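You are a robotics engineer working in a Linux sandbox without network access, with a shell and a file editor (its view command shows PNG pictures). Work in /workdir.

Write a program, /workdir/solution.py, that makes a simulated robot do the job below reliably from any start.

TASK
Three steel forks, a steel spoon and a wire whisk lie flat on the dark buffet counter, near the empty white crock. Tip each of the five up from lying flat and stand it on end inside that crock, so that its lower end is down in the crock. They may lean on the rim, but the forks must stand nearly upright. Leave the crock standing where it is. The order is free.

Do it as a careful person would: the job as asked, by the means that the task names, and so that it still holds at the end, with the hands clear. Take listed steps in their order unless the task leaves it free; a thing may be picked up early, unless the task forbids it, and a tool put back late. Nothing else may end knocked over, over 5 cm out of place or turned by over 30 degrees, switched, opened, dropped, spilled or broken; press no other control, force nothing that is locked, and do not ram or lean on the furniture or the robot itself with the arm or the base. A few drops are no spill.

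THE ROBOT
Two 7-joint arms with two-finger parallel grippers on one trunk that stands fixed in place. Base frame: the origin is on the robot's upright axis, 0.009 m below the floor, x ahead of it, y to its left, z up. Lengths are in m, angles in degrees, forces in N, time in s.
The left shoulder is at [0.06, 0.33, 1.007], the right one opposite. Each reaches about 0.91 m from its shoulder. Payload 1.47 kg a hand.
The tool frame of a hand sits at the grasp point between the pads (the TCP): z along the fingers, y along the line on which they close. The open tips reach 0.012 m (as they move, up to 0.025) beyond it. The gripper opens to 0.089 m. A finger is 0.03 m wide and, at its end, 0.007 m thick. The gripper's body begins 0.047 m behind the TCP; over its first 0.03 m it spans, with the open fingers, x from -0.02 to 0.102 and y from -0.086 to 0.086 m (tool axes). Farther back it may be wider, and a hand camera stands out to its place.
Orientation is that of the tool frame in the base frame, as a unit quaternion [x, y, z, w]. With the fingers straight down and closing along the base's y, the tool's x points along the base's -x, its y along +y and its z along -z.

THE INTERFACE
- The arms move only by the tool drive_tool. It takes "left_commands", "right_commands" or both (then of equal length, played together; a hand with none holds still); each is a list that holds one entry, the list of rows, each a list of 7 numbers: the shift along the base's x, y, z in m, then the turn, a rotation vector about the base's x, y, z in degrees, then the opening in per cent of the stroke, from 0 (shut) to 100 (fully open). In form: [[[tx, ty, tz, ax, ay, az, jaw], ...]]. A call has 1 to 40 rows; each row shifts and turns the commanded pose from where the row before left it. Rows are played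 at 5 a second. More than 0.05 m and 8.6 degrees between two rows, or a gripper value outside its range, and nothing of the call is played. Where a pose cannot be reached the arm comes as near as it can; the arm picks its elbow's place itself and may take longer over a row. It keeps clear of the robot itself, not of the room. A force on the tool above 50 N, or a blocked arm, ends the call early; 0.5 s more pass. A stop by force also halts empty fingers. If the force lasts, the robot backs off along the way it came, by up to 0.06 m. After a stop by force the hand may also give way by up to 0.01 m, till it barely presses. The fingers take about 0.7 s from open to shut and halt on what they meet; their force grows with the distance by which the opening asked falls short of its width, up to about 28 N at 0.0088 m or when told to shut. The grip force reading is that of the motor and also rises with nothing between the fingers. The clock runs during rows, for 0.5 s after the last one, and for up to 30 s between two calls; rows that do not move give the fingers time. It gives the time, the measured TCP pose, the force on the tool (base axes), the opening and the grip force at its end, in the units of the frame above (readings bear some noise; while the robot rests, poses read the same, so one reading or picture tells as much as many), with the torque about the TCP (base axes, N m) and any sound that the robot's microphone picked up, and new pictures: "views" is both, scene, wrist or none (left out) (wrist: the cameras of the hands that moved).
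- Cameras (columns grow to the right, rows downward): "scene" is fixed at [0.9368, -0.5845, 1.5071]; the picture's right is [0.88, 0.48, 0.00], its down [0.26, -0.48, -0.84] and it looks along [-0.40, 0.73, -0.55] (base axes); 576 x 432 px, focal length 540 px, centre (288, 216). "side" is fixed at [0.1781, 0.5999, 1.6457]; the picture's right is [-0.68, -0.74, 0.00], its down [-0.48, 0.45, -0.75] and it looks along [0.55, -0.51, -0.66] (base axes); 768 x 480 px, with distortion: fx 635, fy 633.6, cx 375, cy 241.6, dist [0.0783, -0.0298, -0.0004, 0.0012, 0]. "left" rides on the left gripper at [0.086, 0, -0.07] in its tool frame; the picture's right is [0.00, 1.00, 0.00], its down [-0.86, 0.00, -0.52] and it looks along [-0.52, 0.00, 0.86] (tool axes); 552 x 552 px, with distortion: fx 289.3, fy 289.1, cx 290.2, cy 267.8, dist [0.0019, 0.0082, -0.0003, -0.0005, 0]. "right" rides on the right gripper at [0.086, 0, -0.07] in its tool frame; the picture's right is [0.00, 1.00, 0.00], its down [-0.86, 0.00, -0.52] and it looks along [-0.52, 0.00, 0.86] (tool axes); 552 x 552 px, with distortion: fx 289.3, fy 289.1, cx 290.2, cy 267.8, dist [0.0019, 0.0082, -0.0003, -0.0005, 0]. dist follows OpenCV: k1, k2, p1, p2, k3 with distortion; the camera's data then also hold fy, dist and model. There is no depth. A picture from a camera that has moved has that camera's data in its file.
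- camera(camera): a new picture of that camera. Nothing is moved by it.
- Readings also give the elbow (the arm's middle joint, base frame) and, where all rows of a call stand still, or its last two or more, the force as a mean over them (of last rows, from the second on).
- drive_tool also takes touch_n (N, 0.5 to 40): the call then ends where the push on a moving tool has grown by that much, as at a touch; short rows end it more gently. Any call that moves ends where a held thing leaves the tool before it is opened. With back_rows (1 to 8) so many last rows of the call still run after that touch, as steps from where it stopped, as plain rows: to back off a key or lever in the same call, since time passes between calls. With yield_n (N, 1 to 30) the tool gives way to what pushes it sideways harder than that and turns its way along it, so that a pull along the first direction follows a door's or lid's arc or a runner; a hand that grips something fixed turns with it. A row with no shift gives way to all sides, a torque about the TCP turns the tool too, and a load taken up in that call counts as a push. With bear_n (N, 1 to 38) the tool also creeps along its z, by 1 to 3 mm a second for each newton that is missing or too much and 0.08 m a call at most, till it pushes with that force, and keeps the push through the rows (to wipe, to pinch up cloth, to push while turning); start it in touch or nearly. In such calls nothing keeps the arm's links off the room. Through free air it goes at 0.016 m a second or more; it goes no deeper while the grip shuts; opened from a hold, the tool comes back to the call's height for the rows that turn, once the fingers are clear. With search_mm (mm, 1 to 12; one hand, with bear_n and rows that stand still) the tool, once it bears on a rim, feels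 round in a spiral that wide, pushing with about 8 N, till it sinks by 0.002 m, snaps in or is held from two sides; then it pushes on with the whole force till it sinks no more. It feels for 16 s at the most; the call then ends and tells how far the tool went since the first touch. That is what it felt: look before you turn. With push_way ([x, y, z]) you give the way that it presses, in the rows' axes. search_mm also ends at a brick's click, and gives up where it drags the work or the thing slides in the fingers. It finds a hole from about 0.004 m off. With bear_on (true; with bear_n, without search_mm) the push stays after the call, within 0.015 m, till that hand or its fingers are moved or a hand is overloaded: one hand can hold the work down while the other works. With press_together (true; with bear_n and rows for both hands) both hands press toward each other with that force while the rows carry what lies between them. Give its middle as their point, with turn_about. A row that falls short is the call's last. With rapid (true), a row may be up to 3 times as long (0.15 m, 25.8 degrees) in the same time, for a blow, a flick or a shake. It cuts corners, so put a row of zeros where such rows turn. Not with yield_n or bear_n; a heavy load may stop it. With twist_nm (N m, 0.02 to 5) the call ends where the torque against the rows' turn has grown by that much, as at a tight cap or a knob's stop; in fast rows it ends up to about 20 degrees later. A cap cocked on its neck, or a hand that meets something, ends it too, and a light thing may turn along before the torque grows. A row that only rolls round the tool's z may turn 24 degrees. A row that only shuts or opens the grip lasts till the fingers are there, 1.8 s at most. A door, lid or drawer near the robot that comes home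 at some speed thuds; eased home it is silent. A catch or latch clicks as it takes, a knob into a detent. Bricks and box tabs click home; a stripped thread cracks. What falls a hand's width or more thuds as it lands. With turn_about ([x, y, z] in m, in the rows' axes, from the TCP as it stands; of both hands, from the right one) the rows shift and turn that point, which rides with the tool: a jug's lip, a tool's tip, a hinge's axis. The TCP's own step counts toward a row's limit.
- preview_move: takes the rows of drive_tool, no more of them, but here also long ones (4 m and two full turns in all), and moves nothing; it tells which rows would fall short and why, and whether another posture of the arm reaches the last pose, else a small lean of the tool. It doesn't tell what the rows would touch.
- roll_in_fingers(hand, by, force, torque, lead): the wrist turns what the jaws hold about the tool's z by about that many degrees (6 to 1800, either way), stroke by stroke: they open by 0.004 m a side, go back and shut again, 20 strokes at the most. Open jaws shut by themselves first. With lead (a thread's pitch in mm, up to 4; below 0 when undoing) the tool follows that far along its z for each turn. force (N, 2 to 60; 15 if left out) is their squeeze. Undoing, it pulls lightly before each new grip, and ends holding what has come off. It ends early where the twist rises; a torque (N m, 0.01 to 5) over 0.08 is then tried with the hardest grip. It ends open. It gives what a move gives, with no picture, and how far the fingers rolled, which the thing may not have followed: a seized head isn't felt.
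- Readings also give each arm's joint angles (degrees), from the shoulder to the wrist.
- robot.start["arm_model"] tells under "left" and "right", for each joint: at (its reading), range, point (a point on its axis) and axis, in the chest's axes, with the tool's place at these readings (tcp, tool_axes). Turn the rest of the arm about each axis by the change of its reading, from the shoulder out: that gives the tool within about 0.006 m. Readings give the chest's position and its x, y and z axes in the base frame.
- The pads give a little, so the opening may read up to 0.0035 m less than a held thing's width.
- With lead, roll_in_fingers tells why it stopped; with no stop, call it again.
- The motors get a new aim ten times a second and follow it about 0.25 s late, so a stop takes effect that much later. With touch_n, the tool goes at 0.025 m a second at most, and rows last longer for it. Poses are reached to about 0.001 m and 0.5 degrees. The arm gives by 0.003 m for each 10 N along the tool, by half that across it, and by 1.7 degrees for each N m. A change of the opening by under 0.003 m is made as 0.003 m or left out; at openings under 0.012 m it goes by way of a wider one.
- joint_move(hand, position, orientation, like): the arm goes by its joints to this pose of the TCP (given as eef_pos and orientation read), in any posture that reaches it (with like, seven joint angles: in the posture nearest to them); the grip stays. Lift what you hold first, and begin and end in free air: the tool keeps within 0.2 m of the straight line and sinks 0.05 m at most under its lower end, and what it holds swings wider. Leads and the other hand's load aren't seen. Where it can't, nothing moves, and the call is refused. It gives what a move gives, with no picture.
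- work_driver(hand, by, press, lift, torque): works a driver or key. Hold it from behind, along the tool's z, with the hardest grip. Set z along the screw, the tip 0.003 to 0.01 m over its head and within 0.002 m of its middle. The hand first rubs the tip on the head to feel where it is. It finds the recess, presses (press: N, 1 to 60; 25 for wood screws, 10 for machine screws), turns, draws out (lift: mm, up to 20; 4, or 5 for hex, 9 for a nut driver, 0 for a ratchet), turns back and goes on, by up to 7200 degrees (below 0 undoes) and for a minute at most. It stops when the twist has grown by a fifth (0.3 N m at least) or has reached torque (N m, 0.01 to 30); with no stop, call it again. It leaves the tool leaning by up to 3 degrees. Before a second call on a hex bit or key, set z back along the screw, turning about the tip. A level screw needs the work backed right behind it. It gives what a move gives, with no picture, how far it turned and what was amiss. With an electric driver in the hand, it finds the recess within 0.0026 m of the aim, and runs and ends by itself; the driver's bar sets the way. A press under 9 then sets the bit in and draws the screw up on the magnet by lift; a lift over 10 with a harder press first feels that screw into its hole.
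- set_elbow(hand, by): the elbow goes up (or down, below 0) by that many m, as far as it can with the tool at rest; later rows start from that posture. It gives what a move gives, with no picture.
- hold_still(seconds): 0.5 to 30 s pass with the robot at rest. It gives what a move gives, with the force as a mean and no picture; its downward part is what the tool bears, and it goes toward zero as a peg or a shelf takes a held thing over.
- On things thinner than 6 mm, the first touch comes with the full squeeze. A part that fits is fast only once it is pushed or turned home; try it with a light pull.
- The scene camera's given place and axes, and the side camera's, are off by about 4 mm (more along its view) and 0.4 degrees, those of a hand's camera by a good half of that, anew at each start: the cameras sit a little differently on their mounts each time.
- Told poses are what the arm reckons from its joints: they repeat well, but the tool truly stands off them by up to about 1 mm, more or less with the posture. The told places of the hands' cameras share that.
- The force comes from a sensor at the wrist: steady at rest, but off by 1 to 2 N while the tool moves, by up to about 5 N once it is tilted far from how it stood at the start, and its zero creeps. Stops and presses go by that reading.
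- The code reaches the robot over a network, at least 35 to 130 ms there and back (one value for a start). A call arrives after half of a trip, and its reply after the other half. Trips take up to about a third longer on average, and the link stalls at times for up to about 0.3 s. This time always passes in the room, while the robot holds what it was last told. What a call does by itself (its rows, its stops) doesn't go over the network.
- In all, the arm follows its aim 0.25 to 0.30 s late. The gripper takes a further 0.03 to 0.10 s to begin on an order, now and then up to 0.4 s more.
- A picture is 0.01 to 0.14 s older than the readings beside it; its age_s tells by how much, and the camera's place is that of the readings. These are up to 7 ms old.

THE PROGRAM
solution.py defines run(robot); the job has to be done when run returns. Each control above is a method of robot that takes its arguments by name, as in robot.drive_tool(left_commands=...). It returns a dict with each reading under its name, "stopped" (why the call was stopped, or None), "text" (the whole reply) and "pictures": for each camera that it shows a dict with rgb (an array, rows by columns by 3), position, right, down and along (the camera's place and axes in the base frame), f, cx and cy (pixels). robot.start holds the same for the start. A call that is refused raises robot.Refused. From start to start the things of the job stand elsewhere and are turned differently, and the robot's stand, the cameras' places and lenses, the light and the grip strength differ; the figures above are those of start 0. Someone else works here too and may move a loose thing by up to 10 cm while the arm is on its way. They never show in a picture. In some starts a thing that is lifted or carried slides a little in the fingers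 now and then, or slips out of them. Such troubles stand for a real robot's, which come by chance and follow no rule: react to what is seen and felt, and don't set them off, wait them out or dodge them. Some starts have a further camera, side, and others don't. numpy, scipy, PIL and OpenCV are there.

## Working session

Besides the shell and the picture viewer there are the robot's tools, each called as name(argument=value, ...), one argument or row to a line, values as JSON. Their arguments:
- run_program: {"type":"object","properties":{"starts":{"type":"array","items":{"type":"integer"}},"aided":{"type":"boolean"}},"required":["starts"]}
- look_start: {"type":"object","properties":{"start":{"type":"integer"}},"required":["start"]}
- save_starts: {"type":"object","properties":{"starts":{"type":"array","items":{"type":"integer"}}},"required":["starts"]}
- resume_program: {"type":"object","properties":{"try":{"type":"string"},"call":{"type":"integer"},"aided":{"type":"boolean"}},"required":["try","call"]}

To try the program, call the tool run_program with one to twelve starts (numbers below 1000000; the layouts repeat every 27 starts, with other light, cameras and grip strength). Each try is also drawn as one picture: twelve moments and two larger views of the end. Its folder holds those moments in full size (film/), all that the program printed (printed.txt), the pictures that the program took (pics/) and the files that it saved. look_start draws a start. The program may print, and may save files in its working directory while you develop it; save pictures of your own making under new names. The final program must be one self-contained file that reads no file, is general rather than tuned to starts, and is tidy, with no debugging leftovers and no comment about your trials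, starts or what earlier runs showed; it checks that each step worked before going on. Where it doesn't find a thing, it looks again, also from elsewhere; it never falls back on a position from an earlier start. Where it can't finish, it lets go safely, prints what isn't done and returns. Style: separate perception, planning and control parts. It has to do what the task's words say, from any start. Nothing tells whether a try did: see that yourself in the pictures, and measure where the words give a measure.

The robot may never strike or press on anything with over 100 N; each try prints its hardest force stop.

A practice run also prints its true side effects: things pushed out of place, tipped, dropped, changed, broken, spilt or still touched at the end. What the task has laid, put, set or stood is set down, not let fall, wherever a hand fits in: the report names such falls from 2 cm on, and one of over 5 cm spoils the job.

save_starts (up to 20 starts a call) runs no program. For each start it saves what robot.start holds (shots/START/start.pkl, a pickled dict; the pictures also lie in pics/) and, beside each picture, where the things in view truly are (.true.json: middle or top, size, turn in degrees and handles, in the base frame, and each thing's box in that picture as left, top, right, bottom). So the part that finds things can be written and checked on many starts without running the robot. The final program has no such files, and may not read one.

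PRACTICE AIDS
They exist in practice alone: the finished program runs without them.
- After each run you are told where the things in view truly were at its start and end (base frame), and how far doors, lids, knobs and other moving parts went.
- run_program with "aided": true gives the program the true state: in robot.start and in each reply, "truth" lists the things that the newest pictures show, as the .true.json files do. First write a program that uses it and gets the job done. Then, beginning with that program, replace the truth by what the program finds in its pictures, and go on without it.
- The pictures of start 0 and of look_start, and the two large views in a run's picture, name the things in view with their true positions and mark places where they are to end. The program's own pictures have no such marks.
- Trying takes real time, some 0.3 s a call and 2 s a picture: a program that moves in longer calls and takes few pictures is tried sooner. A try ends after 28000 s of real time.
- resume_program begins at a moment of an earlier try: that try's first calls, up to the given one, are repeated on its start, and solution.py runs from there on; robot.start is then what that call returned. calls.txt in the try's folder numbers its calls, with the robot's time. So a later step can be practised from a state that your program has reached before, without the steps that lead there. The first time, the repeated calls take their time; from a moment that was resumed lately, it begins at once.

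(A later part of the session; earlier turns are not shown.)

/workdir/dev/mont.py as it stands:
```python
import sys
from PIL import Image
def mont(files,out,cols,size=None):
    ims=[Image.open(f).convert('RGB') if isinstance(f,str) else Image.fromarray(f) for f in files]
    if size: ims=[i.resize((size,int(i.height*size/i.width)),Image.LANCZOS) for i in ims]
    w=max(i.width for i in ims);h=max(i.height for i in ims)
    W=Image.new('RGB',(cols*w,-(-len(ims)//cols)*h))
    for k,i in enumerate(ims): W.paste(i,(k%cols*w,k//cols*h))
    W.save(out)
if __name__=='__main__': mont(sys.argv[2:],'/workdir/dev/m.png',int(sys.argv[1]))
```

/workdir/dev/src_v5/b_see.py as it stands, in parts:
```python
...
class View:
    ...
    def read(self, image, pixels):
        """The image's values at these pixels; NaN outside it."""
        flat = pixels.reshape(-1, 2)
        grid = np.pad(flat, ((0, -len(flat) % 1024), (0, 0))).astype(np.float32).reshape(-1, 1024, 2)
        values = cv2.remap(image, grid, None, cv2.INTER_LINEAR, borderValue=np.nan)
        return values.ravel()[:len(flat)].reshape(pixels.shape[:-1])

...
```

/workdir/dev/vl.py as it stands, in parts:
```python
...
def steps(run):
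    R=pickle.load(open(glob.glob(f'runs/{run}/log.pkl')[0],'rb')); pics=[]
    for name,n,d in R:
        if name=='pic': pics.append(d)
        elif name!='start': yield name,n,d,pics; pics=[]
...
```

```bash
cd /workdir && cat dev/z_drop.py dev/z_log.py dev/g.sh dev/p.sh dev/vl.py; ls runs | tail -12
```

```text
# ---- practice: let go of a carried utensil now and then, to exercise the recovery ----
_D={'on':False,'left':4}
def _mark(name):
    old=getattr(Job,name)
    def new(self,poses,grasp=None,like=None):
        if 'R' not in _D: _D['R']=np.random.default_rng(int(abs(self.scene.crock[0])*1e7))
        _D['on']=grasp is not None and abs(poses[0](grasp.held.at(0.08))[2]-poses[0](grasp.held.at(-0.08))[2])>0.1; _D['g']=grasp; _D['j']=self
        try: return old(self,poses,grasp,like)
        finally: _D['on']=False
    setattr(Job,name,new)
_mark('travel')
_play=Arm.play
def _p2(self,rows,**o):
    if _D['on'] and _D['left'] and _D['R'].random()<0.3:
        _D['left']-=1; _D['on']=False; g=_D['g']; up=abs(self.tool(g.held.at(0.08))[2]-self.tool(g.held.at(-0.08))[2])>0.1
        n=int(len(rows)*(_D['R'].uniform(0.1,0.6) if up else _D['R'].uniform(0.4,1)))+1
        s=_play(self,rows[:n],**o)
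        if s: return s
        C=_D['j'].scene.counter.inverse()@self.tool; f,t=C(g.held.at(g.foot)),C(g.held.at(-g.foot))
        self.set_opening(self.width+0.02); self.set_opening(self.width)
        T=[(np.round(100*_D['j'].scene.counter.inverse()(x['centre'])).astype(int).tolist(),x['tilt']) for x in _T['t'] if x['name']==g.held.shape.name]
        print('# DROP',g.held.shape.name,'foot',np.round(100*f),'lean %.0f toward %.0f'%(np.degrees(np.arccos(unit(t-f)[2])),heading_of(t-f)),T)
        return 'dropped for practice'
    return _play(self,rows,**o)
Arm.play=_p2

# ---- dev logging ----
import pickle, traceback, time
_REC=[]; _T={}
def _truth():
    T=_T.get('t',[]); return '; '.join(f"{t['name'][:2]} {t['centre']} y{t['yaw']:.0f} t{t['tilt']} {t['foot_top_z']}" for t in T if t['name'] in('fork','spoon','whisk') and (t['tilt']>2 or t['foot_top_z'][1]>0.93))
class _Spy:
    def __init__(s,r): s.r=r; s.start=r.start; s.Refused=r.Refused
    def __getattr__(s,n):
        def f(**k):
            try: r=getattr(s.r,n)(**k)
            except s.Refused as e: print('# REFUSED',n,e); raise
            _T['n']=_T.get('n',0)+1
            if 'truth' in r: _T['t']=r['truth']
            side=k.get('hand') or k.get('camera') or ('left' if 'left_commands' in k else 'right')
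            if r.get('pictures'): r['side']=side; _REC.append(('pic',_T['n'],r))
            if side+'_eef_pos' in r: print('     ',_T['n'],n[:5],side[0],{a:b for a,b in k.items() if a in('touch_n','bear_n','views')},'t',r['time'],r[side+'_eef_pos'],'F',r[side+'_force'],'w',r[side+'_grip_width'],'q',np.round(r[side+'_joint angles']).astype(int).tolist(),np.round(np.array(k['like'])-r[side+'_joint angles']).astype(int).tolist() if 'like' in k and np.abs(np.array(k['like'])-r[side+'_joint angles']).max()>3 else '',(r['stopped'] or '')[:90])
            if n=='preview_move' and 'every row' not in r['text']: print('# PREVIEW',r['text'][:300].replace('\n',' '))
            if 'leant' in r['text']: print('# LEANT',[l for l in r['text'].split('\n') if 'leant' in l])
            now={f"{t['name'][:2]} {t['centre']} y{t['yaw']:.0f} t{t['tilt']}" for t in _T.get('t',[]) if t['name'] in('fork','spoon','whisk','cutlery crock')}
            if now-_T.get('old',set()): print('      0      >','; '.join(now-_T.get('old',set())))
            _T['old']=now|{o for o in _T.get('old',set()) if o.endswith('t0')}
            return r
        return f
def _wrap(cls,name,after=None):
    old=getattr(cls,name)
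    def new(self,*a,**k):
        try:
            r=old(self,*a,**k)
        finally:
            if cls is Job: _REC.append((name,_T.get('n'),_state(self,a)))
        if after: print('#',name,after(self,r,*a).replace('array','').replace('np.float64','').replace('np.float32','').replace('(','').replace(')','').replace('.,','').replace('.]',']'))
        return r
    setattr(cls,name,new)
def _u(u): return (u.shape.name,u.pose.place.copy(),u.pose.turn.copy(),u.score)
def _state(j,a):
    s=j.scene; g=[x for x in a if isinstance(x,Grasp)]
    return dict(crock=s.crock.copy(),counter=(s.counter.place.copy(),s.counter.turn),lying=[_u(u) for u in s.lying],standing=[_u(u) for u in s.standing],held=[(_u(Utensil(x.held.shape,j.arm.tool@x.held.pose,x.held.score)),x.station) for x in g],truth=_T.get('t'),outward=j.planner.outward,q=j.arm.posture)
def _err(u):
    c=u.pose([0,0,0.027 if u.shape is WHISK else 0.007]); T=[t for t in _T.get('t',[]) if t['name']==u.shape.name]
    if not T: return ''
    t=min(T,key=lambda t:np.linalg.norm(t['centre']-c)); return f"{np.round(1e3*(c-t['centre'])).astype(int)} t{t['tilt']}"
def _d(u): return f"{u.shape.name[0]} {np.round(u.pose.place,3).tolist()} {heading_of(u.pose.turn[:,0]):.0f} s{u.score:.2f}"
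for _n in('survey',): _wrap(Job,_n,lambda j,r,*a:f"crock {np.round(j.scene.crock,4)} edge {np.round(j.scene.counter.inverse()(j.scene.crock)[0],3)} {heading_of(j.scene.counter.turn[:,0]):.0f} "+' | '.join(map(_d,j.scene.lying)))
_wrap(Job,'aim'); _wrap(Job,'advance')
def _pk(j,r,u,g): _T['held']=g.held.pose; return f"{_d(u)} aim {j.aimed:.2f} st {g.station:.3f} w {j.arm.width} {_err(Utensil(u.shape,j.arm.tool@g.held.pose))}"
_wrap(Job,'pick',_pk)
def _in(j,r,g):
    d=_T['held'].inverse()@g.held.pose; c=g.held.shape.spine(g.station)
    return f"{r} crock {j.crock_dbg} score {g.held.score:.2f} shift {np.round((d(c)-c)*1000)} turn {np.round(Rot.from_matrix(d.turn).as_rotvec(degrees=True))} err {_err(Utensil(g.held.shape,j.arm.tool@g.held.pose))}"
_wrap(Job,'inspect',_in)
_wrap(Job,'confirm',lambda j,r,*a:f"{j.planner.dbg} dz {1e3*j.higher:.0f} {j.stood} "+' | '.join(u.shape.name[0]+_err(u) for u in j.scene.standing))
def run(robot):
    spy=_Spy(robot); _REC.append(('start',0,robot.start))
    try: _run(spy)
    except Exception: print('# CRASH',traceback.format_exc())
    pickle.dump(_REC,open('log.pkl','wb'))
    print('\n'*3000)
#!/bin/bash
# g.sh RUN -> compact summary
for d in /workdir/runs/$1*; do echo "== $(basename $d)"; grep -v '^      [0-9]' $d/printed.txt | grep -v '^$' | grep -v '^# pick' | grep -v '^# inspect True crock \[0. 0. 0\]' | python3 -c "
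import sys,re
out=''
for l in sys.stdin:
    l=l.rstrip()
    if l.startswith('# confirm'):
        m=re.match(r'# confirm (\[.*?\]) dz (\S+) (\S+), (\[.*?\]) (.*)',l); d=eval(m[1]); last=m[5].split(' | ')[-1]
        out+=' <%d,%d%s dz%s %s %s>'%(d[0],d[1],(',give%d'%d[5] if d[5] else '')+(',g55' if d[3]<70 else ''),m[2],m[3],re.sub(' +',' ',last))
    elif l.startswith(('# survey','# map_scene')):
        out+='\n'+l[2:5]+' '+re.search(r'edge \S+ \S+',l)[0]+' '+' '.join(a+b for a,b in re.findall(r'([wfs]) \[.*?\] \S+ s(\S+)',l))
    else: out+='\n'+l[:${2:-130}]
print(out.strip())
"; done
#!/bin/bash
grep -v '^$' runs/$1*/printed.txt | grep -v -E 'joint|views' | sed 's/ q \[[^]]*\]//; s/stopped in row \([0-9]*\) ([a-z]* hand): the force on.*/TOUCH \1/; s/^ *//' | cut -c1-${2:-170}
# vl.py RUN step[,step] [max] : overlay pictures taken in these steps
exec(open('dev/base.py').read())
def U_(t): return Utensil(SH[t[0]],Pose(t[1],t[2]),t[3])
def steps(run):
    R=pickle.load(open(glob.glob(f'runs/{run}/log.pkl')[0],'rb')); pics=[]
    for name,n,d in R:
        if name=='pic': pics.append(d)
        elif name!='start': yield name,n,d,pics; pics=[]
if __name__=='__main__':
    ims=[]
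    for run in sys.argv[1].split(','):
      for name,n,d,pics in steps(run):
        if name in sys.argv[2].split(',') or str(n) in sys.argv[2].split(','):
            us=[U_(t) for t in d['lying']+d['standing']]+[U_(t[0]) for t in d['held'] if name!='aim']
            for p in pics:
                im=draw(vw(p),us if not os.environ.get('RAW') else [],d['crock'] if not os.environ.get('RAW') else None); cv2.putText(im,f'{run} {name} {n}',(5,545),0,0.6,(255,255,0),2); ims.append(im)
    sl=eval('slice(%s)'%(sys.argv[3] if len(sys.argv)>3 else 12))
    ims=ims[sl]; mont(ims,'dev/m.png',4 if len(ims)>6 else 3 if len(ims)>4 else 2,460 if len(ims)>6 else None)
033_start1020
034_start1007
035_start133
036_start1020
037_start1007
038_start1005
039_start1030
039_start1031
039_start1032
039_start1034
039_start1035
039_start1047
```

```bash
cd /workdir && dev/g.sh 039 150
```

```text
== 039_start1030
sur edge 0.25 -39 w0.76 f0.88 f0.86 f0.80 s0.79
# DROP spoon foot [16. -6.  3.] lean 20 toward 49 [([18, 4, 1], 0)]
Looking again: dropped for practice
sur edge 0.25 -39 w0.74 s0.87 f0.86 f0.84 f0.80
Looking again: the spoon is no longer where it was
sur edge 0.25 -39 w0.85 f0.86 f0.71 f0.65
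# inspect False crock [0. 0. 0] score 0.71 shift [ 7.  3. -1] turn [-0.  5. -1] err [-3  9  6] t86
Looking again: no free place was found in the crock
sur edge 0.25 -39 w0.84 f0.88 f0.82 f0.80 f0.79
# DROP whisk foot [19.  9. 13.] lean 2 toward 5 [([9, -1, 2], 35)]
Looking again: dropped for practice
sur edge 0.25 -39 w0.70 f0.83 f0.82 f0.68 s0.62
Looking again: the spoon is no longer where it was
sur edge 0.25 -39 w0.71 f0.83 f0.82 f0.64 s0.61
Looking again: the spoon is no longer where it was
sur edge 0.25 -39 w0.80 f0.87 f0.75 s0.64 s0.61 <-65,-50,g55 dz15 0.61 s[ 44 -147 79] t174>
Looking again: the spoon is no longer where it was
sur edge 0.25 -39 w0.57 f0.82 f0.81 s0.72
Looking again: the fingers did not come down on the counter
sur edge 0.258 -39 w0.69 f0.89 f0.78 s0.77
Looking again: the fingers did not come down on the counter
sur edge 0.258 -39 w0.70 f0.82 f0.80 s0.73
Looking again: the spoon is no longer where it was
sur edge 0.258 -39 w0.70 f0.82 f0.81 s0.71
Looking again: the spoon is no longer where it was
sur edge 0.258 -39 w0.69 f0.89 f0.78 s0.71
Looking again: the fingers did not come down on the counter
Not done: a whisk is not known to stand in the crock
Not done: a fork is not known to stand in the crock
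Not done: a fork is not known to stand in the crock
Not done: a fork is not known to stand in the crock
== 039_start1031
sur edge 0.225 -7 w0.68 f0.85 f0.81 f0.81 s0.76 <-45,-40 dz0 0.91 s[-1 -2 -1] t81> <47,40,g55 dz-2 0.62 w[-3 -7 -1] t76>
Looking again: the fork did not come up with the fingers
sur edge 0.225 -7 f0.85 f0.82 f0.81
# DROP fork foot [10. -3.  5.] lean 19 toward -50 [([15, -16, 2], 11), ([7, 5, 1], 0), ([16, 15, 1], 0)]
Looking again: dropped for practice
sur edge 0.225 -7 f0.82 f0.81 f0.76 <125,-50 dz1 0.79 f[ 0 -3 -1] t99> <180,0,g55 dz1 0.82 f[ 2 1 -1] t99> <-125,50 dz1 0.83 f[ 0 0 -1] t99>
All five stand in the crock
== 039_start1032
sur edge 0.233 -4 w0.70 f0.88 f0.83 s0.82 f0.80
# DROP spoon foot [12. -5.  5.] lean 19 toward -49 [([20, -15, 1], 0)]
Looking again: dropped for practice
sur edge 0.233 -4 w0.71 f0.88 f0.83 f0.80 s0.79
# DROP whisk foot [19. 11. 15.] lean 14 toward 46 [([29, 25, 3], 36)]
Looking again: dropped for practice
sur edge 0.233 -4 w0.70 f0.88 f0.83 s0.79 f0.76
# DROP spoon foot [13. 22.  3.] lean 32 toward -100 [([11, 10, 1], 1)]
Looking again: dropped for practice
sur edge 0.233 -4 w0.70 f0.88 f0.78 s0.75 f0.72
Looking again: stopped in row 9 (left hand): the held thing left the tool; the commanded pose is now the measured one
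sur edge 0.233 -4 w0.68 f0.88 s0.83 f0.83 f0.76
Looking again: the spoon is no longer where it was
sur edge 0.233 -4 w0.72 f0.82 s0.80 f0.79 f0.78
# DROP spoon foot [18. 10. 14.] lean 12 toward 42 [([29, 15, 1], 171)]
Looking again: dropped for practice
sur edge 0.233 -4 w0.70 f0.83 f0.79 f0.67 f0.64
Looking again: the fingers missed the whisk
sur edge 0.233 -4 w0.67 f0.82 f0.79 f0.78 s0.62
Looking again: the spoon is no longer where it was
sur edge 0.233 -4 w0.71 f0.84 f0.79 f0.71
Looking again: the fingers missed the whisk
sur edge 0.233 -4 w0.69 f0.83 f0.79 f0.67 f0.63
Looking again: stopped in row 6 (left hand): the held thing left the tool; the commanded pose is now the measured one
sur edge 0.233 -4 w0.61 f0.82 f0.78 f0.78 s0.62
Looking again: the spoon is not seen standing where it was set
sur edge 0.233 -4 w0.64 f0.84 f0.79 f0.67
# inspect False crock [0. 0. 0] score 0.83 shift [ 3. -1. -4] turn [ 0. -1.  1] err [ 0 -2  4] t95 <45,10 dz7 0.63 w[ 1 -8 -4] t78> <125,-50 dz3 0.83 f[-1 -1 -1] t98> <-153,10,g55 dz6 0.68 f[-27 3 9] t116> <172,40,give8 dz6 0.68 f[-14 -8 5] t113>
Looking again: nothing that is left can be taken
sur edge 0.233 -4 
Looking again: nothing that is left can be taken
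sur edge 0.233 -4 
Looking again: nothing that is left can be taken
sur edge 0.233 -4 
Looking again: nothing that is left can be taken
sur edge 0.233 -4 
Looking again: nothing that is left can be taken
sur edge 0.233 -4 
Looking again: nothing that is left can be taken
Not done: a spoon is not known to stand in the crock
== 039_start1034
sur edge 0.247 -46 w0.67 s0.86 f0.84 f0.80 f0.75
# DROP spoon foot [14. -1.  3.] lean 46 toward -117 [([14, -14, 1], 6)]
Looking again: dropped for practice
sur edge 0.247 -46 w0.68 f0.80 s0.79 f0.76 f0.68 <-45,-40 dz2 0.89 s[ 0 0 -2] t81>
# DROP whisk foot [ 5. 25.  1.] lean 51 toward -22 [([17, 19, 3], 0)]
Looking again: dropped for practice
sur edge 0.247 -46 w0.70 f0.84 f0.78 f0.75
# DROP whisk foot [13. 17.  1.] lean 21 toward 42 [([22, 32, 1], 143)]
Looking again: dropped for practice
sur edge 0.247 -46 w0.83 f0.83 f0.80 f0.79
# inspect False crock [0. 0. 0] score 0.61 shift [-3.  0.  0] turn [-0. -3. -1] err [-8 12 -4] t84
# DROP whisk foot [25.  2. 15.] lean 2 toward 81 [([23, 4, 15], 74)]
Looking again: dropped for practice
sur edge 0.247 -46 f0.87 f0.74 f0.67
Looking again: the fork is not seen standing where it was set
sur edge 0.247 -46 f0.73 f0.66
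# inspect False crock [-3.5  1.7 -0. ] score 0.00 shift [-0.  0. -0] turn [0. 0. 0] err [-3  2  1] t88 <-91,-50 dz-5 0.7 f[ 8 -17 4] t64>
Looking again: the way into the crock is blocked
sur edge 0.244 -46 f0.67 <170,-10,give4 dz3 0.62 f[ 1 1 -3] t89>
Looking again: nothing that is left can be taken
sur edge 0.244 -46 
Looking again: nothing that is left can be taken
sur edge 0.244 -46 
Looking again: nothing that is left can be taken
sur edge 0.244 -46 
Looking again: nothing that is left can be taken
sur edge 0.244 -46 
Looking again: nothing that is left can be taken
sur edge 0.244 -46 
Looking again: nothing that is left can be taken
Not done: a whisk is not known to stand in the crock
Not done: a fork is not known to stand in the crock
== 039_start1035
sur edge 0.248 6 w0.80 s0.87 f0.86 f0.82 f0.79
Looking again: the spoon is no longer where it was
sur edge 0.25 6 w0.80 s0.89 f0.86 f0.84 f0.80 <-45,-40 dz-2 0.83 s[ 1 -3 -2] t82>
# DROP whisk foot [ 3. 19.  1.] lean 44 toward -4 [([16, 12, 1], 172)]
Looking again: dropped for practice
sur edge 0.25 6 w0.78 f0.86 f0.84 f0.81
# DROP whisk foot [24.  9. 13.] lean 5 toward -20 [([16, 10, 2], 72)]
Looking again: dropped for practice
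sur edge 0.25 6 w0.60 f0.87 f0.86 f0.79
Looking again: the fingers came down on something
sur edge 0.255 6 w0.69 f0.82 f0.81 f0.80
Looking again: the fingers came down on something
sur edge 0.255 6 w0.63 f0.84 f0.81 f0.78
Looking again: the fingers came down on something
sur edge 0.255 6 w0.71 f0.87 f0.86 f0.79 <47,40,g55 dz-5 0.62 w[-7 1 -5] t84> <125,-50 dz-1 0.78 f[ 0 -2 -2] t99>
# DROP fork foot [14.  2.  3.] lean 31 toward -82 [([24, 5, 9], 99), ([23, -8, 1], 125), ([7, 8, 1], 0)]
Looking again: dropped for practice
sur edge 0.258 6 f0.86 f0.71 <180,0 dz-1 0.66 f[ 3 0 -1] t100>
Looking again: the fork is no longer where it was
sur edge 0.258 6 f0.72
Looking again: the fork is no longer where it was
sur edge 0.258 6 f0.71
Looking again: the fork is no longer where it was
sur edge 0.258 6 f0.73
Looking again: the fork is no longer where it was
sur edge 0.258 6 f0.72
Looking again: the fork is no longer where it was
sur edge 0.258 6 f0.70
Looking again: nothing that is left can be taken
Not done: a fork is not known to stand in the crock
== 039_start1047
sur edge 0.25 -4 w0.70 f0.87 s0.85 f0.81 f0.76
# DROP spoon foot [12. -4.  3.] lean 22 toward -62 [([19, -15, 0], 0)]
Looking again: dropped for practice
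sur edge 0.25 -4 w0.71 f0.86 f0.82 s0.80 f0.77 <-45,-40 dz1 0.91 s[ 0 -1 1] t82> <47,40,g55 dz-1 0.6 w[ 0 -4 1] t75>
# DROP fork foot [13. -4.  3.] lean 23 toward -64 [([17, -16, 0], 125), ([6, 2, 0], 0), ([6, 12, 0], 0)]
Looking again: dropped for practice
sur edge 0.25 -4 f0.76 f0.73
# DROP fork foot [17.  7. 10.] lean 15 toward 53 [([17, -16, 0], 125), ([6, 2, 0], 0), ([17, 19, 0], 0)]
Looking again: dropped for practice
sur edge 0.25 -4 f0.87 f0.73 <125,-50 dz-2 0.78 f[ 2 -2 1] t100> <180,0 dz-1 0.89 f[2 1 2] t101>
Looking again: nothing that is left can be taken
sur edge 0.25 -4 
Looking again: nothing that is left can be taken
sur edge 0.25 -4 
Looking again: nothing that is left can be taken
sur edge 0.25 -4 
Looking again: nothing that is left can be taken
sur edge 0.25 -4 
Looking again: nothing that is left can be taken
sur edge 0.25 -4 
Looking again: nothing that is left can be taken
Not done: a fork is not known to stand in the crock
```

```bash
cd /workdir && cat dev/base.py; grep -n -E '^#|^Look|  0      >' runs/039_start1030/printed.txt | cut -c1-260 | head -60
```

```text
import pickle,json,glob,time,sys,os
sys.path.insert(0,'/workdir/dev')
from mont import mont
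exec(''.join(open(f).read() for f in sorted(glob.glob('/workdir/src/*.py'))))
SH={'fork':FORK,'spoon':SPOON,'whisk':WHISK}
def toolpose(d,n): return Pose(np.array(d[n+'_eef_pos']),Rot.from_quat(d[n+'_orientation']).as_matrix())
def vw(d,n=None):
    n=n or d['side']
    v=View(d['pictures'][n],toolpose(d,n),d[n+'_grip_width']) if n in('left','right') else View(d['pictures'][n])
    v.rgb=d['pictures'][n]['rgb']; return v
def truths(T):
    c=[t for t in T if t['name']=='cutlery crock']; C=np.array([*c[0]['centre'][:2],c[0]['foot_top_z'][0]]) if c else None
    U=[]
    for t in T:
        if t['name'] in SH:
            p=np.array([*t['centre'][:2],t['foot_top_z'][0] if C is None else C[2]])
            if t['name']=='whisk': p[:2]=(np.array(t['handles'][0])+0.079*level(t['yaw']))[:2]
            U.append(Utensil(SH[t['name']],Pose(p,spin(UP,t['yaw']))))
    return C,U
def err(u,U):
    c=[t for t in U if t.shape is u.shape]
    if not c: return 'none'
    t=min(c,key=lambda t:np.linalg.norm(t.pose.place-u.pose.place)); d=t.pose.inverse()@u.pose
    return f"{u.shape.name[0]} {u.score:.2f} {np.round(d.place*1000).astype(int)} {heading_of(d.turn[:,0]):.0f}"
def draw(v,us=(),crock=None,scale=1):
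    im=v.rgb.copy(); im[v.clear==0]=im[v.clear==0]//2+np.array([0,0,70],np.uint8); im=cv2.resize(im,None,fx=scale,fy=scale,interpolation=cv2.INTER_CUBIC)
    def dots(P,col):
        for p in (v.project(P)+0.5)*scale-0.5: cv2.circle(im,tuple(np.round(p*4).astype(int).tolist()),5,col,-1,shift=2)
    for u in us:
        if u.shape is WHISK:
            x=WHISK.stations(50); s=unit(np.cross(u.pose.turn[:,0],u.pose.place-v.origin))
            for k in(-1,1): dots(u.at(x)+k*np.outer(WHISK.half_width(x),s),(0,255,0))
        else: dots(u.pose(outline(u.shape,40)[0]),(255,0,0) if u.shape is FORK else (255,0,255))
    if crock is not None:
        for z in(0,CROCK_HEIGHT): dots(crock+z*UP+CROCK_RADIUS*level(np.arange(0,360,10.)),(0,200,255))
    return im
2:      0      > sp [0.647, -0.417, 0.867] y146 t0; cu [0.791, -0.328, 0.927] y-39 t0; wh [0.807, -0.125, 0.886] y-48 t0; fo [0.695, -0.16, 0.866] y-39 t0; fo [0.553, -0.325, 0.866] y38 t0; fo [0.651, -0.214, 0.866] y-39 t0
24:# survey crock [ 0.7914 -0.3273  0.8608] edge 0.25 -39 w [0.808, -0.126, 0.861] -47 s0.76 | f [0.553, -0.324, 0.861] 38 s0.88 | f [0.695, -0.159, 0.861] -39 s0.86 | f [0.651, -0.214, 0.861] -39 s0.80 | s [0.649, -0.417, 0.861] 146 s0.79
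32:      0      > fo [0.552, -0.324, 0.867] y37 t0
34:      0      > fo [0.551, -0.324, 0.87] y37 t0
36:      0      > fo [0.552, -0.324, 0.897] y37 t0
37:# pick f [0.55, -0.324, 0.861] 38 s0.88 aim 0.93 st -0.002 w 0.0112 [-1  0  2] t0
39:      0      > fo [0.566, -0.281, 0.895] y-40 t0
41:      0      > fo [0.566, -0.281, 0.867] y-40 t0
43:      0      > fo [0.566, -0.281, 0.865] y-40 t2
52:      0      > sp [0.647, -0.416, 0.867] y146 t0
54:      0      > sp [0.647, -0.416, 0.869] y146 t0
56:      0      > sp [0.648, -0.416, 0.897] y146 t0
57:# pick s [0.649, -0.416, 0.861] 146 s0.79 aim 0.89 st -0.002 w 0.01 [ 2 -1  2] t0
59:      0      > sp [0.53, -0.328, 0.896] y-39 t0
61:      0      > sp [0.53, -0.328, 0.867] y-39 t0
63:      0      > sp [0.529, -0.328, 0.865] y-39 t2
72:      0      > sp [0.529, -0.328, 0.868] y-39 t2
74:      0      > sp [0.53, -0.328, 0.895] y-39 t2
75:# pick s [0.53, -0.328, 0.861] -39 s0.00 aim 0.91 st -0.072 w 0.0168 [0 0 3] t2
77:      0      > sp [0.711, -0.322, 0.969] y-169 t78
79:      0      > sp [0.759, -0.254, 0.867] y-125 t0
81:# DROP spoon foot [16. -6.  3.] lean 20 toward 49 [([18, 4, 1], 0)]
82:Looking again: dropped for practice
94:# survey crock [ 0.7914 -0.3273  0.8611] edge 0.25 -39 w [0.808, -0.126, 0.861] -47 s0.74 | s [0.759, -0.253, 0.861] -125 s0.87 | f [0.695, -0.159, 0.861] -39 s0.86 | f [0.567, -0.28, 0.861] -41 s0.84 | f [0.651, -0.214, 0.861] -39 s0.80
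102:      0      > sp [0.75, -0.245, 0.868] y-134 t12; fo [0.65, -0.213, 0.866] y-39 t0
104:      0      > sp [0.736, -0.236, 0.867] y-139 t155; fo [0.641, -0.204, 0.865] y-39 t1
106:      0      > sp [0.741, -0.242, 0.866] y-149 t145
113:Looking again: the spoon is no longer where it was
136:# survey crock [ 0.7914 -0.3273  0.8611] edge 0.25 -39 w [0.807, -0.124, 0.861] -48 s0.85 | f [0.696, -0.159, 0.861] -39 s0.86 | f [0.567, -0.281, 0.861] -40 s0.71 | f [0.642, -0.204, 0.861] -39 s0.65
144:      0      > wh [0.808, -0.124, 0.886] y-48 t0
146:      0      > wh [0.808, -0.124, 0.89] y-48 t0
147:# pick w [0.805, -0.123, 0.861] -47 s0.85 aim 0.96 st 0.040 w 0.042 [-3  0  7] t0
149:      0      > wh [0.811, -0.15, 1.01] y-57 t71
151:      0      > wh [0.806, -0.312, 1.156] y-84 t86
154:# inspect False crock [0. 0. 0] score 0.71 shift [ 7.  3. -1] turn [-0.  5. -1] err [-3  9  6] t86
156:      0      > wh [0.811, -0.149, 1.009] y-57 t71
158:      0      > wh [0.809, -0.124, 0.916] y-48 t1
162:Looking again: no free place was found in the crock
188:# survey crock [ 0.7914 -0.3273  0.8611] edge 0.25 -39 w [0.805, -0.119, 0.861] -48 s0.84 | f [0.567, -0.281, 0.861] -40 s0.88 | f [0.567, -0.281, 0.861] -40 s0.82 | f [0.696, -0.16, 0.861] -39 s0.80 | f [0.642, -0.204, 0.861] -39 s0.79
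196:      0      > wh [0.809, -0.123, 0.886] y-47 t1
198:      0      > wh [0.809, -0.123, 0.89] y-47 t1
199:# pick w [0.806, -0.122, 0.861] -47 s0.84 aim 0.92 st 0.040 w 0.0416 [-4  1  6] t1
201:      0      > wh [0.816, -0.145, 1.01] y-44 t72
203:      0      > wh [0.808, -0.228, 1.142] y-51 t84
205:      0      > fo [0.641, -0.203, 0.865] y-40 t1; wh [0.662, -0.236, 0.886] y172 t22; sp [0.73, -0.22, 0.867] y-122 t178; fo [0.694, -0.158, 0.866] y-39 t0
207:      0      > sp [0.73, -0.22, 0.868] y-122 t176; wh [0.661, -0.242, 0.885] y172 t35
208:# DROP whisk foot [19.  9. 13.] lean 2 toward 5 [([9, -1, 2], 35)]
209:Looking again: dropped for practice
225:# survey crock [ 0.7914 -0.3273  0.8611] edge 0.25 -39 w [0.665, -0.238, 0.861] 175 s0.70 | f [0.694, -0.158, 0.861] -39 s0.83 | f [0.567, -0.28, 0.861] -41 s0.82 | f [0.641, -0.203, 0.861] -40 s0.68 | s [0.739, -0.205, 0.861] -130 s0.62
231:Looking again: the spoon is no longer where it was
245:# survey crock [ 0.7914 -0.3273  0.8611] edge 0.25 -39 w [0.666, -0.239, 0.861] 175 s0.71 | f [0.567, -0.28, 0.861] -41 s0.83 | f [0.695, -0.158, 0.861] -39 s0.82 | f [0.641, -0.202, 0.861] -40 s0.64 | s [0.732, -0.221, 0.861] -129 s0.61
251:Looking again: the spoon is no longer where it was
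276:# survey crock [ 0.7914 -0.3273  0.8611] edge 0.25 -39 w [0.667, -0.237, 0.861] 176 s0.80 | f [0.567, -0.281, 0.861] -40 s0.87 | f [0.695, -0.158, 0.861] -39 s0.75 | s [0.636, -0.198, 0.861] -40 s0.64 | s [0.73, -0.224, 0.861] -124 s0.61
283:      0      > wh [0.661, -0.242, 0.885] y173 t36; fo [0.641, -0.203, 0.865] y-41 t1
285:      0      > fo [0.641, -0.204, 0.868] y-41 t1; sp [0.731, -0.22, 0.867] y-122 t178; wh [0.662, -0.238, 0.886] y172 t25
287:      0      > wh [0.661, -0.25, 0.885] y-179 t32; sp [0.729, -0.22, 0.868] y-121 t175; fo [0.64, -0.202, 0.882] y-41 t10
288:# pick s [0.64, -0.203, 0.861] -41 s0.64 aim 0.56 st -0.072 w 0.0168 [-89  18  33] t175
289:      0      > sp [0.729, -0.22, 0.867] y-120 t177
291:      0      > sp [0.763, -0.214, 0.868] y-123 t174; fo [0.692, -0.16, 0.866] y-34 t0; wh [0.731, -0.266, 0.874] y-161 t145; fo [0.724, -0.216, 0.967] y-112 t98
292:      0      > fo [0.724, -0.216, 0.966] y-112 t98
```

```bash
cd /workdir && sed -n 94,113p runs/039_start1030/printed.txt | sed 's/ q \[[^]]*\]//' | cut -c1-220; export OMP_NUM_THREADS=1 OPENBLAS_NUM_THREADS=1; python3 - <<'E'
import sys; sys.argv=['x']
exec(open('dev/vl.py').read().split("if __name__")[0])
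for r in ('039_start1030','039_start1035','039_start1047','039_start1032'):
    print(r,[(name,n,len(p)) for name,n,d,p in steps(r) if p])
E
```

```text
# survey crock [ 0.7914 -0.3273  0.8611] edge 0.25 -39 w [0.808, -0.126, 0.861] -47 s0.74 | s [0.759, -0.253, 0.861] -125 s0.87 | f [0.695, -0.159, 0.861] -39 s0.86 | f [0.567, -0.28, 0.861] -41 s0.84 | f [0.651, -0.214,
      77 drive r {} t 154.6 [0.4388, -0.2542, 1.0809] F [0.4, 1.3, -0.1] w 0.0444  
      79 drive r {} t 159.2 [0.7935, -0.2011, 0.9495] F [-1.1, 0.6, 0.4] w 0.0444  
      80 drive r {'touch_n': 5} t 161.0 [0.7915, -0.2011, 0.918] F [-1.2, 0.4, 0.6] w 0.0444  
      81 drive r {'views': 'wrist'} t 161.8 [0.7915, -0.2011, 0.9184] F [-1.2, 0.3, 0.3] w 0.0444  
      82 drive r {'touch_n': 3} t 163.9 [0.7917, -0.2022, 0.8974] F [-0.8, 0.5, 0.5] w 0.0444  
      83 drive r {'touch_n': 1.5} t 167.0 [0.7919, -0.2021, 0.8877] F [-1.2, 0.5, 1.3] w 0.0444  stopped in row 12 (right hand): the force on the tool changed by as much as was asked; the
      84 drive r {'bear_n': 2} t 169.2 [0.7929, -0.2024, 0.8917] F [-0.4, 0.7, 3.5] w 0.0148  
      0      > sp [0.75, -0.245, 0.868] y-134 t12; fo [0.65, -0.213, 0.866] y-39 t0
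      85 drive r {'bear_n': 1.5} t 171.3 [0.768, -0.1838, 0.89] F [-1.2, 0.9, -0.1] w 0.0  stopped in row 8 (right hand): the held thing left the tool; the commanded pose is now the
      0      > sp [0.736, -0.236, 0.867] y-139 t155; fo [0.641, -0.204, 0.865] y-39 t1
      86 drive r {} t 173.0 [0.7684, -0.1823, 0.8918] F [-1.2, 0.9, 0.3] w 0.044  
      0      > sp [0.741, -0.242, 0.866] y-149 t145
      87 drive r {} t 174.4 [0.768, -0.1825, 0.9519] F [-1.0, 0.7, 0.5] w 0.044  
      88 drive r {} t 176.2 [0.7679, -0.1825, 0.9518] F [-1.1, 0.7, 0.5] w 0.0312  
      90 drive r {} t 178.1 [0.7115, -0.2157, 0.949] F [-0.6, 0.4, 0.5] w 0.0312  
      91 drive r {'touch_n': 5} t 179.9 [0.7095, -0.2166, 0.9179] F [-1.1, 0.4, 0.6] w 0.0312  
      92 drive r {'views': 'wrist'} t 180.7 [0.71, -0.2165, 0.9186] F [-1.3, 0.7, 0.4] w 0.0312  
      93 drive r {} t 182.0 [0.7101, -0.2166, 0.9583] F [-1.3, 0.6, 0.2] w 0.0312  
Looking again: the spoon is no longer where it was
039_start1030 [('survey', 22, 10), ('aim', 27, 1), ('aim', 42, 1), ('aim', 57, 1), ('survey', 76, 5), ('aim', 81, 1), ('aim', 92, 1), ('survey', 115, 10), ('aim', 120, 1), ('inspect', 130, 2), ('survey', 162, 10), ('aim', 167, 1), ('survey', 192, 5), ('aim', 197, 1), ('survey', 211, 5), ('aim', 216, 1), ('survey', 241, 10), ('aim', 246, 1), ('inspect', 255, 1), ('inspect', 260, 1), ('inspect', 265, 1), ('confirm', 277, 2), ('aim', 282, 1), ('survey', 293, 5), ('aim', 298, 1), ('survey', 313, 5), ('aim', 318, 1), ('survey', 335, 5), ('aim', 340, 1), ('survey', 354, 5), ('aim', 359, 1), ('survey', 373, 5), ('aim', 378, 1)]
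039_start1035 [('survey', 23, 10), ('aim', 28, 1), ('survey', 48, 7), ('aim', 53, 1), ('aim', 68, 1), ('inspect', 77, 1), ('confirm', 91, 2), ('aim', 96, 1), ('survey', 114, 5), ('aim', 119, 1), ('survey', 140, 5), ('aim', 144, 1), ('survey', 158, 5), ('aim', 162, 1), ('survey', 176, 5), ('aim', 180, 1), ('survey', 194, 5), ('aim', 198, 1), ('inspect', 207, 1), ('confirm', 221, 2), ('aim', 226, 1), ('aim', 241, 1), ('inspect', 250, 1), ('confirm', 264, 2), ('aim', 269, 1), ('aim', 284, 1), ('survey', 302, 5), ('aim', 307, 1), ('aim', 322, 1), ('inspect', 331, 1), ('confirm', 345, 2), ('aim', 350, 1), ('survey', 362, 5), ('aim', 367, 1), ('survey', 381, 5), ('aim', 386, 1), ('survey', 399, 5), ('aim', 404, 1), ('survey', 417, 5), ('aim', 422, 1), ('survey', 436, 5)]
039_start1047 [('survey', 22, 10), ('aim', 27, 1), ('aim', 42, 1), ('survey', 60, 5), ('aim', 65, 1), ('aim', 80, 1), ('inspect', 90, 1), ('confirm', 102, 2), ('aim', 107, 1), ('inspect', 116, 1), ('confirm', 129, 2), ('aim', 134, 1), ('aim', 149, 1), ('survey', 178, 10), ('aim', 183, 1), ('aim', 198, 1), ('survey', 228, 10), ('aim', 233, 1), ('aim', 248, 1), ('inspect', 257, 1), ('confirm', 270, 2), ('aim', 275, 1), ('aim', 290, 1), ('inspect', 299, 1), ('confirm', 312, 2), ('survey', 332, 10), ('survey', 355, 10), ('survey', 377, 10), ('survey', 399, 10), ('survey', 422, 10)]
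039_start1032 [('survey', 23, 10), ('aim', 28, 1), ('aim', 43, 1), ('survey', 63, 5), ('aim', 68, 1), ('aim', 83, 1), ('aim', 98, 1), ('aim', 113, 1), ('survey', 133, 5), ('aim', 138, 1), ('aim', 153, 1), ('aim', 168, 1), ('survey', 187, 5), ('aim', 192, 1), ('aim', 207, 1), ('survey', 223, 5), ('aim', 228, 1), ('survey', 241, 5), ('aim', 246, 1), ('aim', 261, 1), ('survey', 292, 10), ('aim', 297, 1), ('survey', 315, 5), ('aim', 320, 1), ('survey', 344, 10), ('aim', 349, 1), ('survey', 377, 10), ('aim', 382, 1), ('survey', 401, 5), ('aim', 406, 1), ('aim', 421, 1), ('aim', 436, 1), ('inspect', 445, 1), ('confirm', 458, 2), ('survey', 480, 10), ('aim', 485, 1), ('aim', 500, 1), ('inspect', 509, 2), ('inspect', 513, 2), ('confirm', 526, 2), ('aim', 531, 1), ('inspect', 540, 1), ('confirm', 553, 2), ('aim', 558, 1), ('inspect', 567, 1), ('inspect', 572, 1), ('confirm', 586, 2), ('aim', 591, 1), ('inspect', 600, 1), ('inspect', 605, 1), ('inspect', 610, 1), ('inspect', 615, 1), ('confirm', 629, 2), ('survey', 651, 10), ('survey', 674, 10), ('survey', 696, 10), ('survey', 718, 10), ('survey', 741, 10)]
```

```bash
cd /workdir && export OMP_NUM_THREADS=1 OPENBLAS_NUM_THREADS=1; RAW=1 python3 dev/vl.py 039_start1030 76,81,92,197 && cp dev/m.png dev/m1.png; RAW=1 python3 dev/vl.py 039_start1035 362,367,386 && cp dev/m.png dev/m2.png
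```

```text
(no output)
```

View /workdir/dev/m1.png

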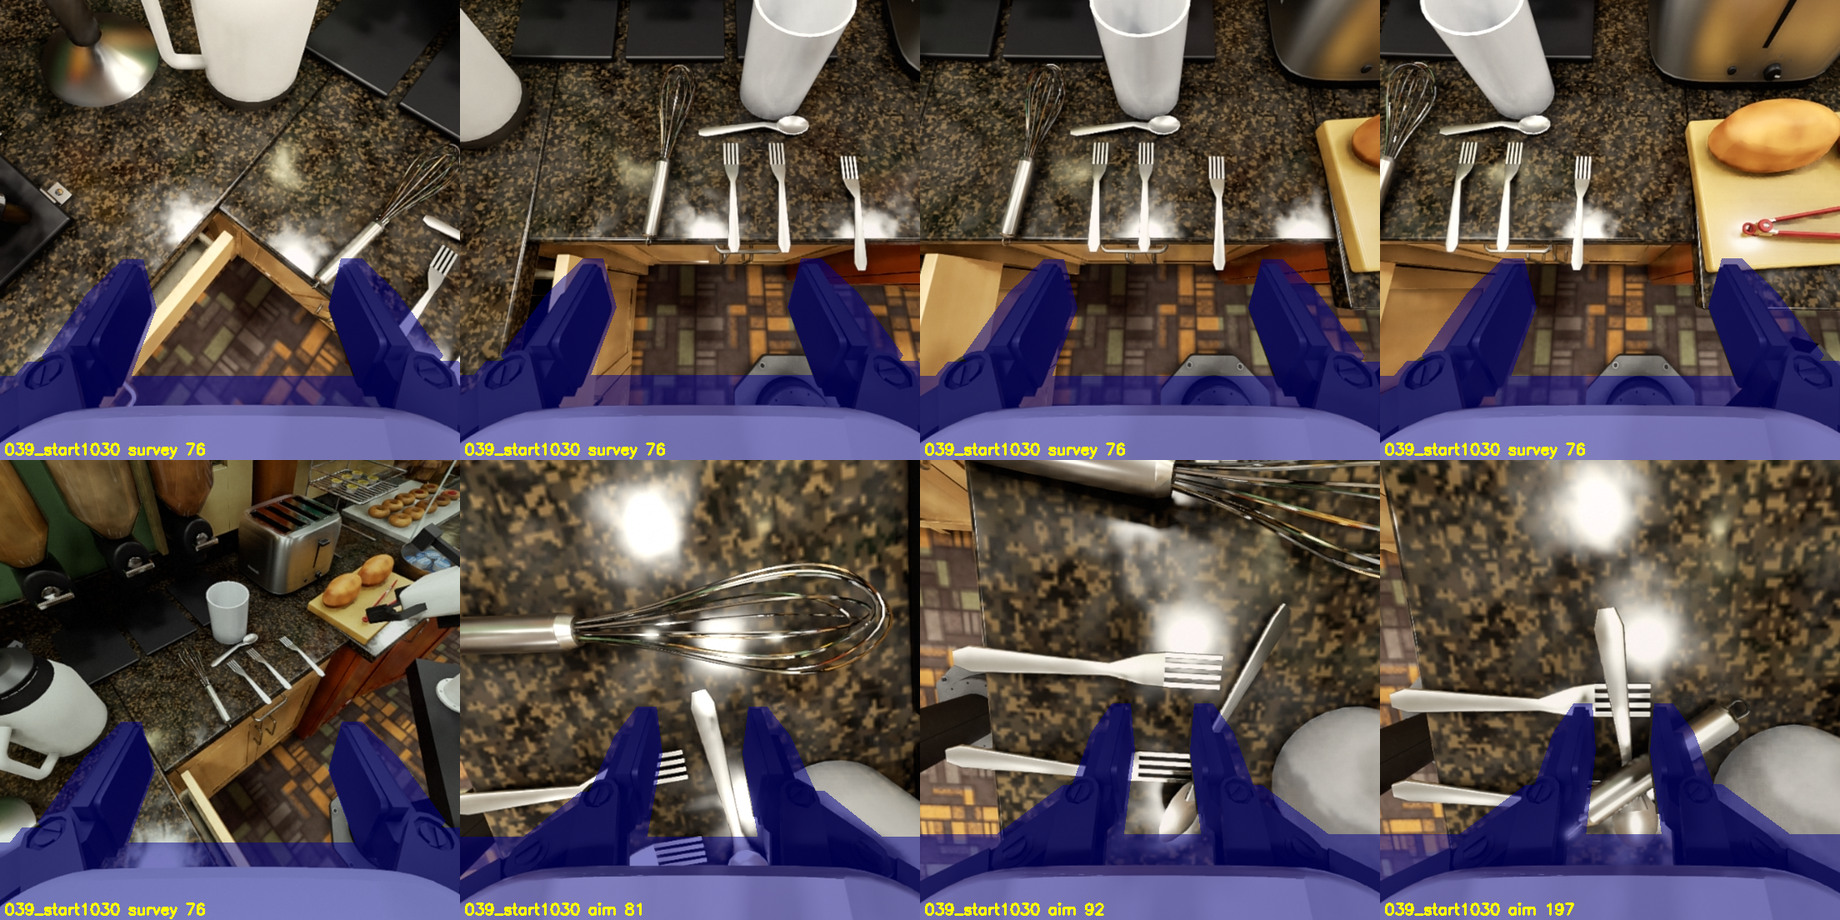

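View /workdir/dev/m2.png

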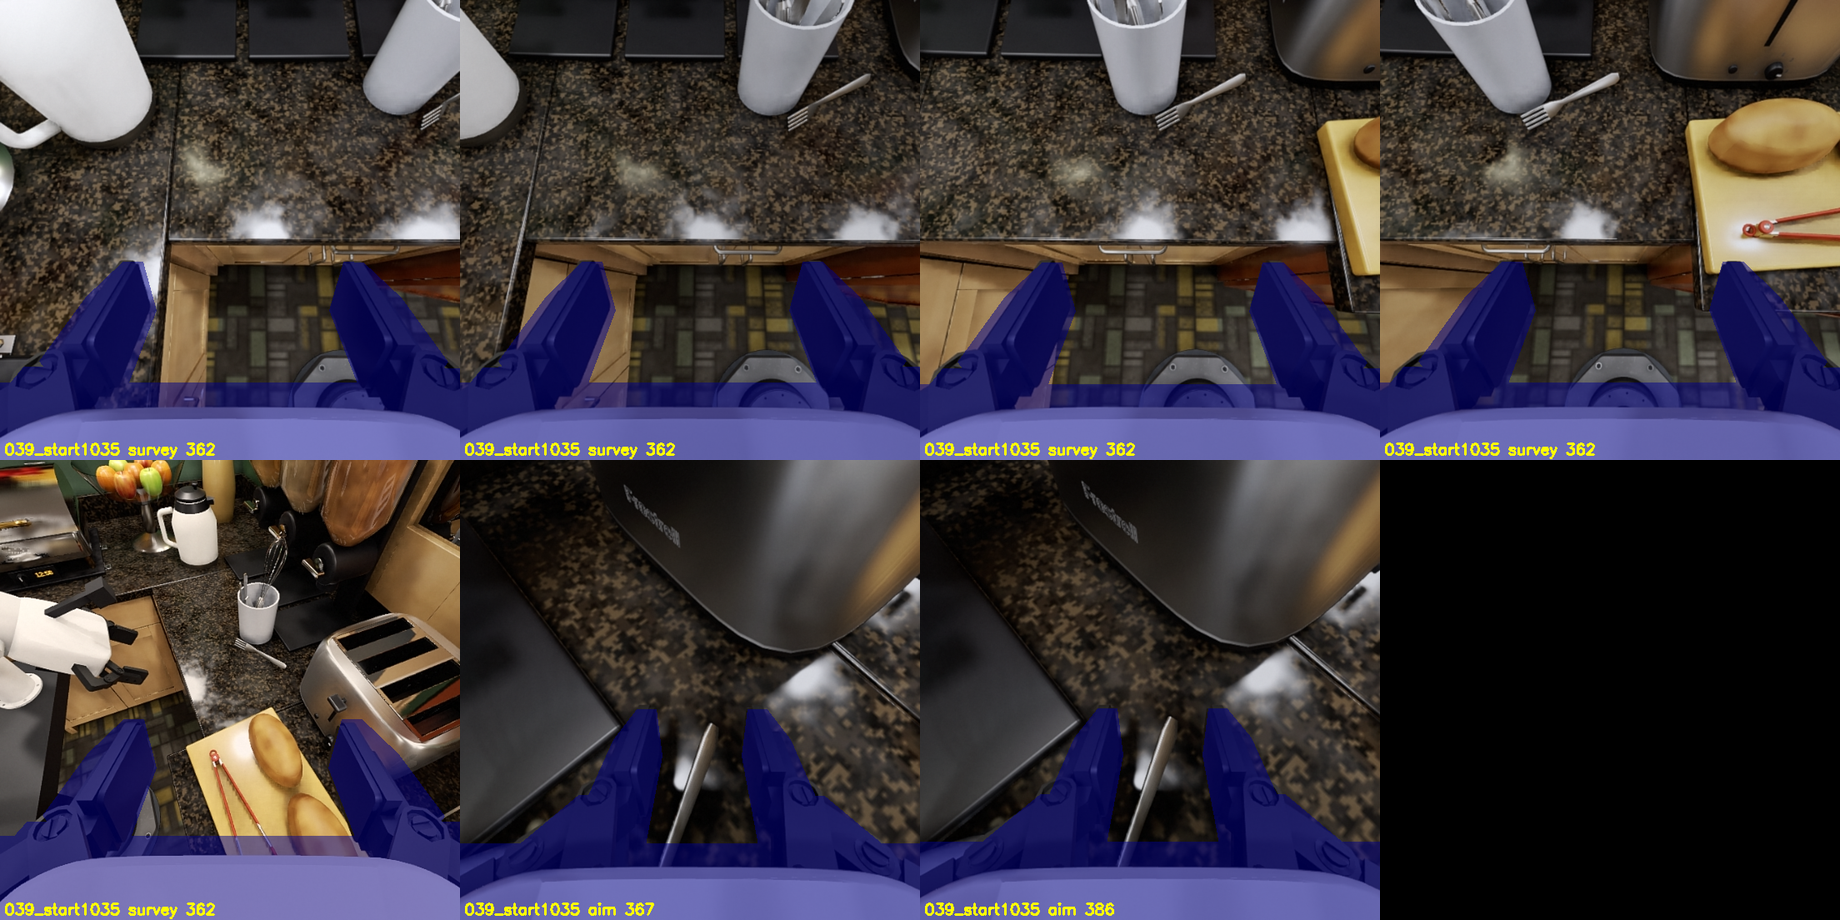

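```bash
cd /workdir && ls runs | sed -n '/^030/,$p' | tr '\n' ' '; echo; grep -n -A4 -B3 'st 0.058' runs/03[0-9]_*/printed.txt | grep -E '# pick|  0      >|Look' | cut -c1-200 | sed 's/runs.//; s/.printed.txt//' | head -70
```

```text
030_start1005 031_start1005 032_start1005 033_start1020 034_start1007 035_start133 036_start1020 037_start1007 038_start1005 039_start1030 039_start1031 039_start1032 039_start1034 039_start1035 039_start1047 
```

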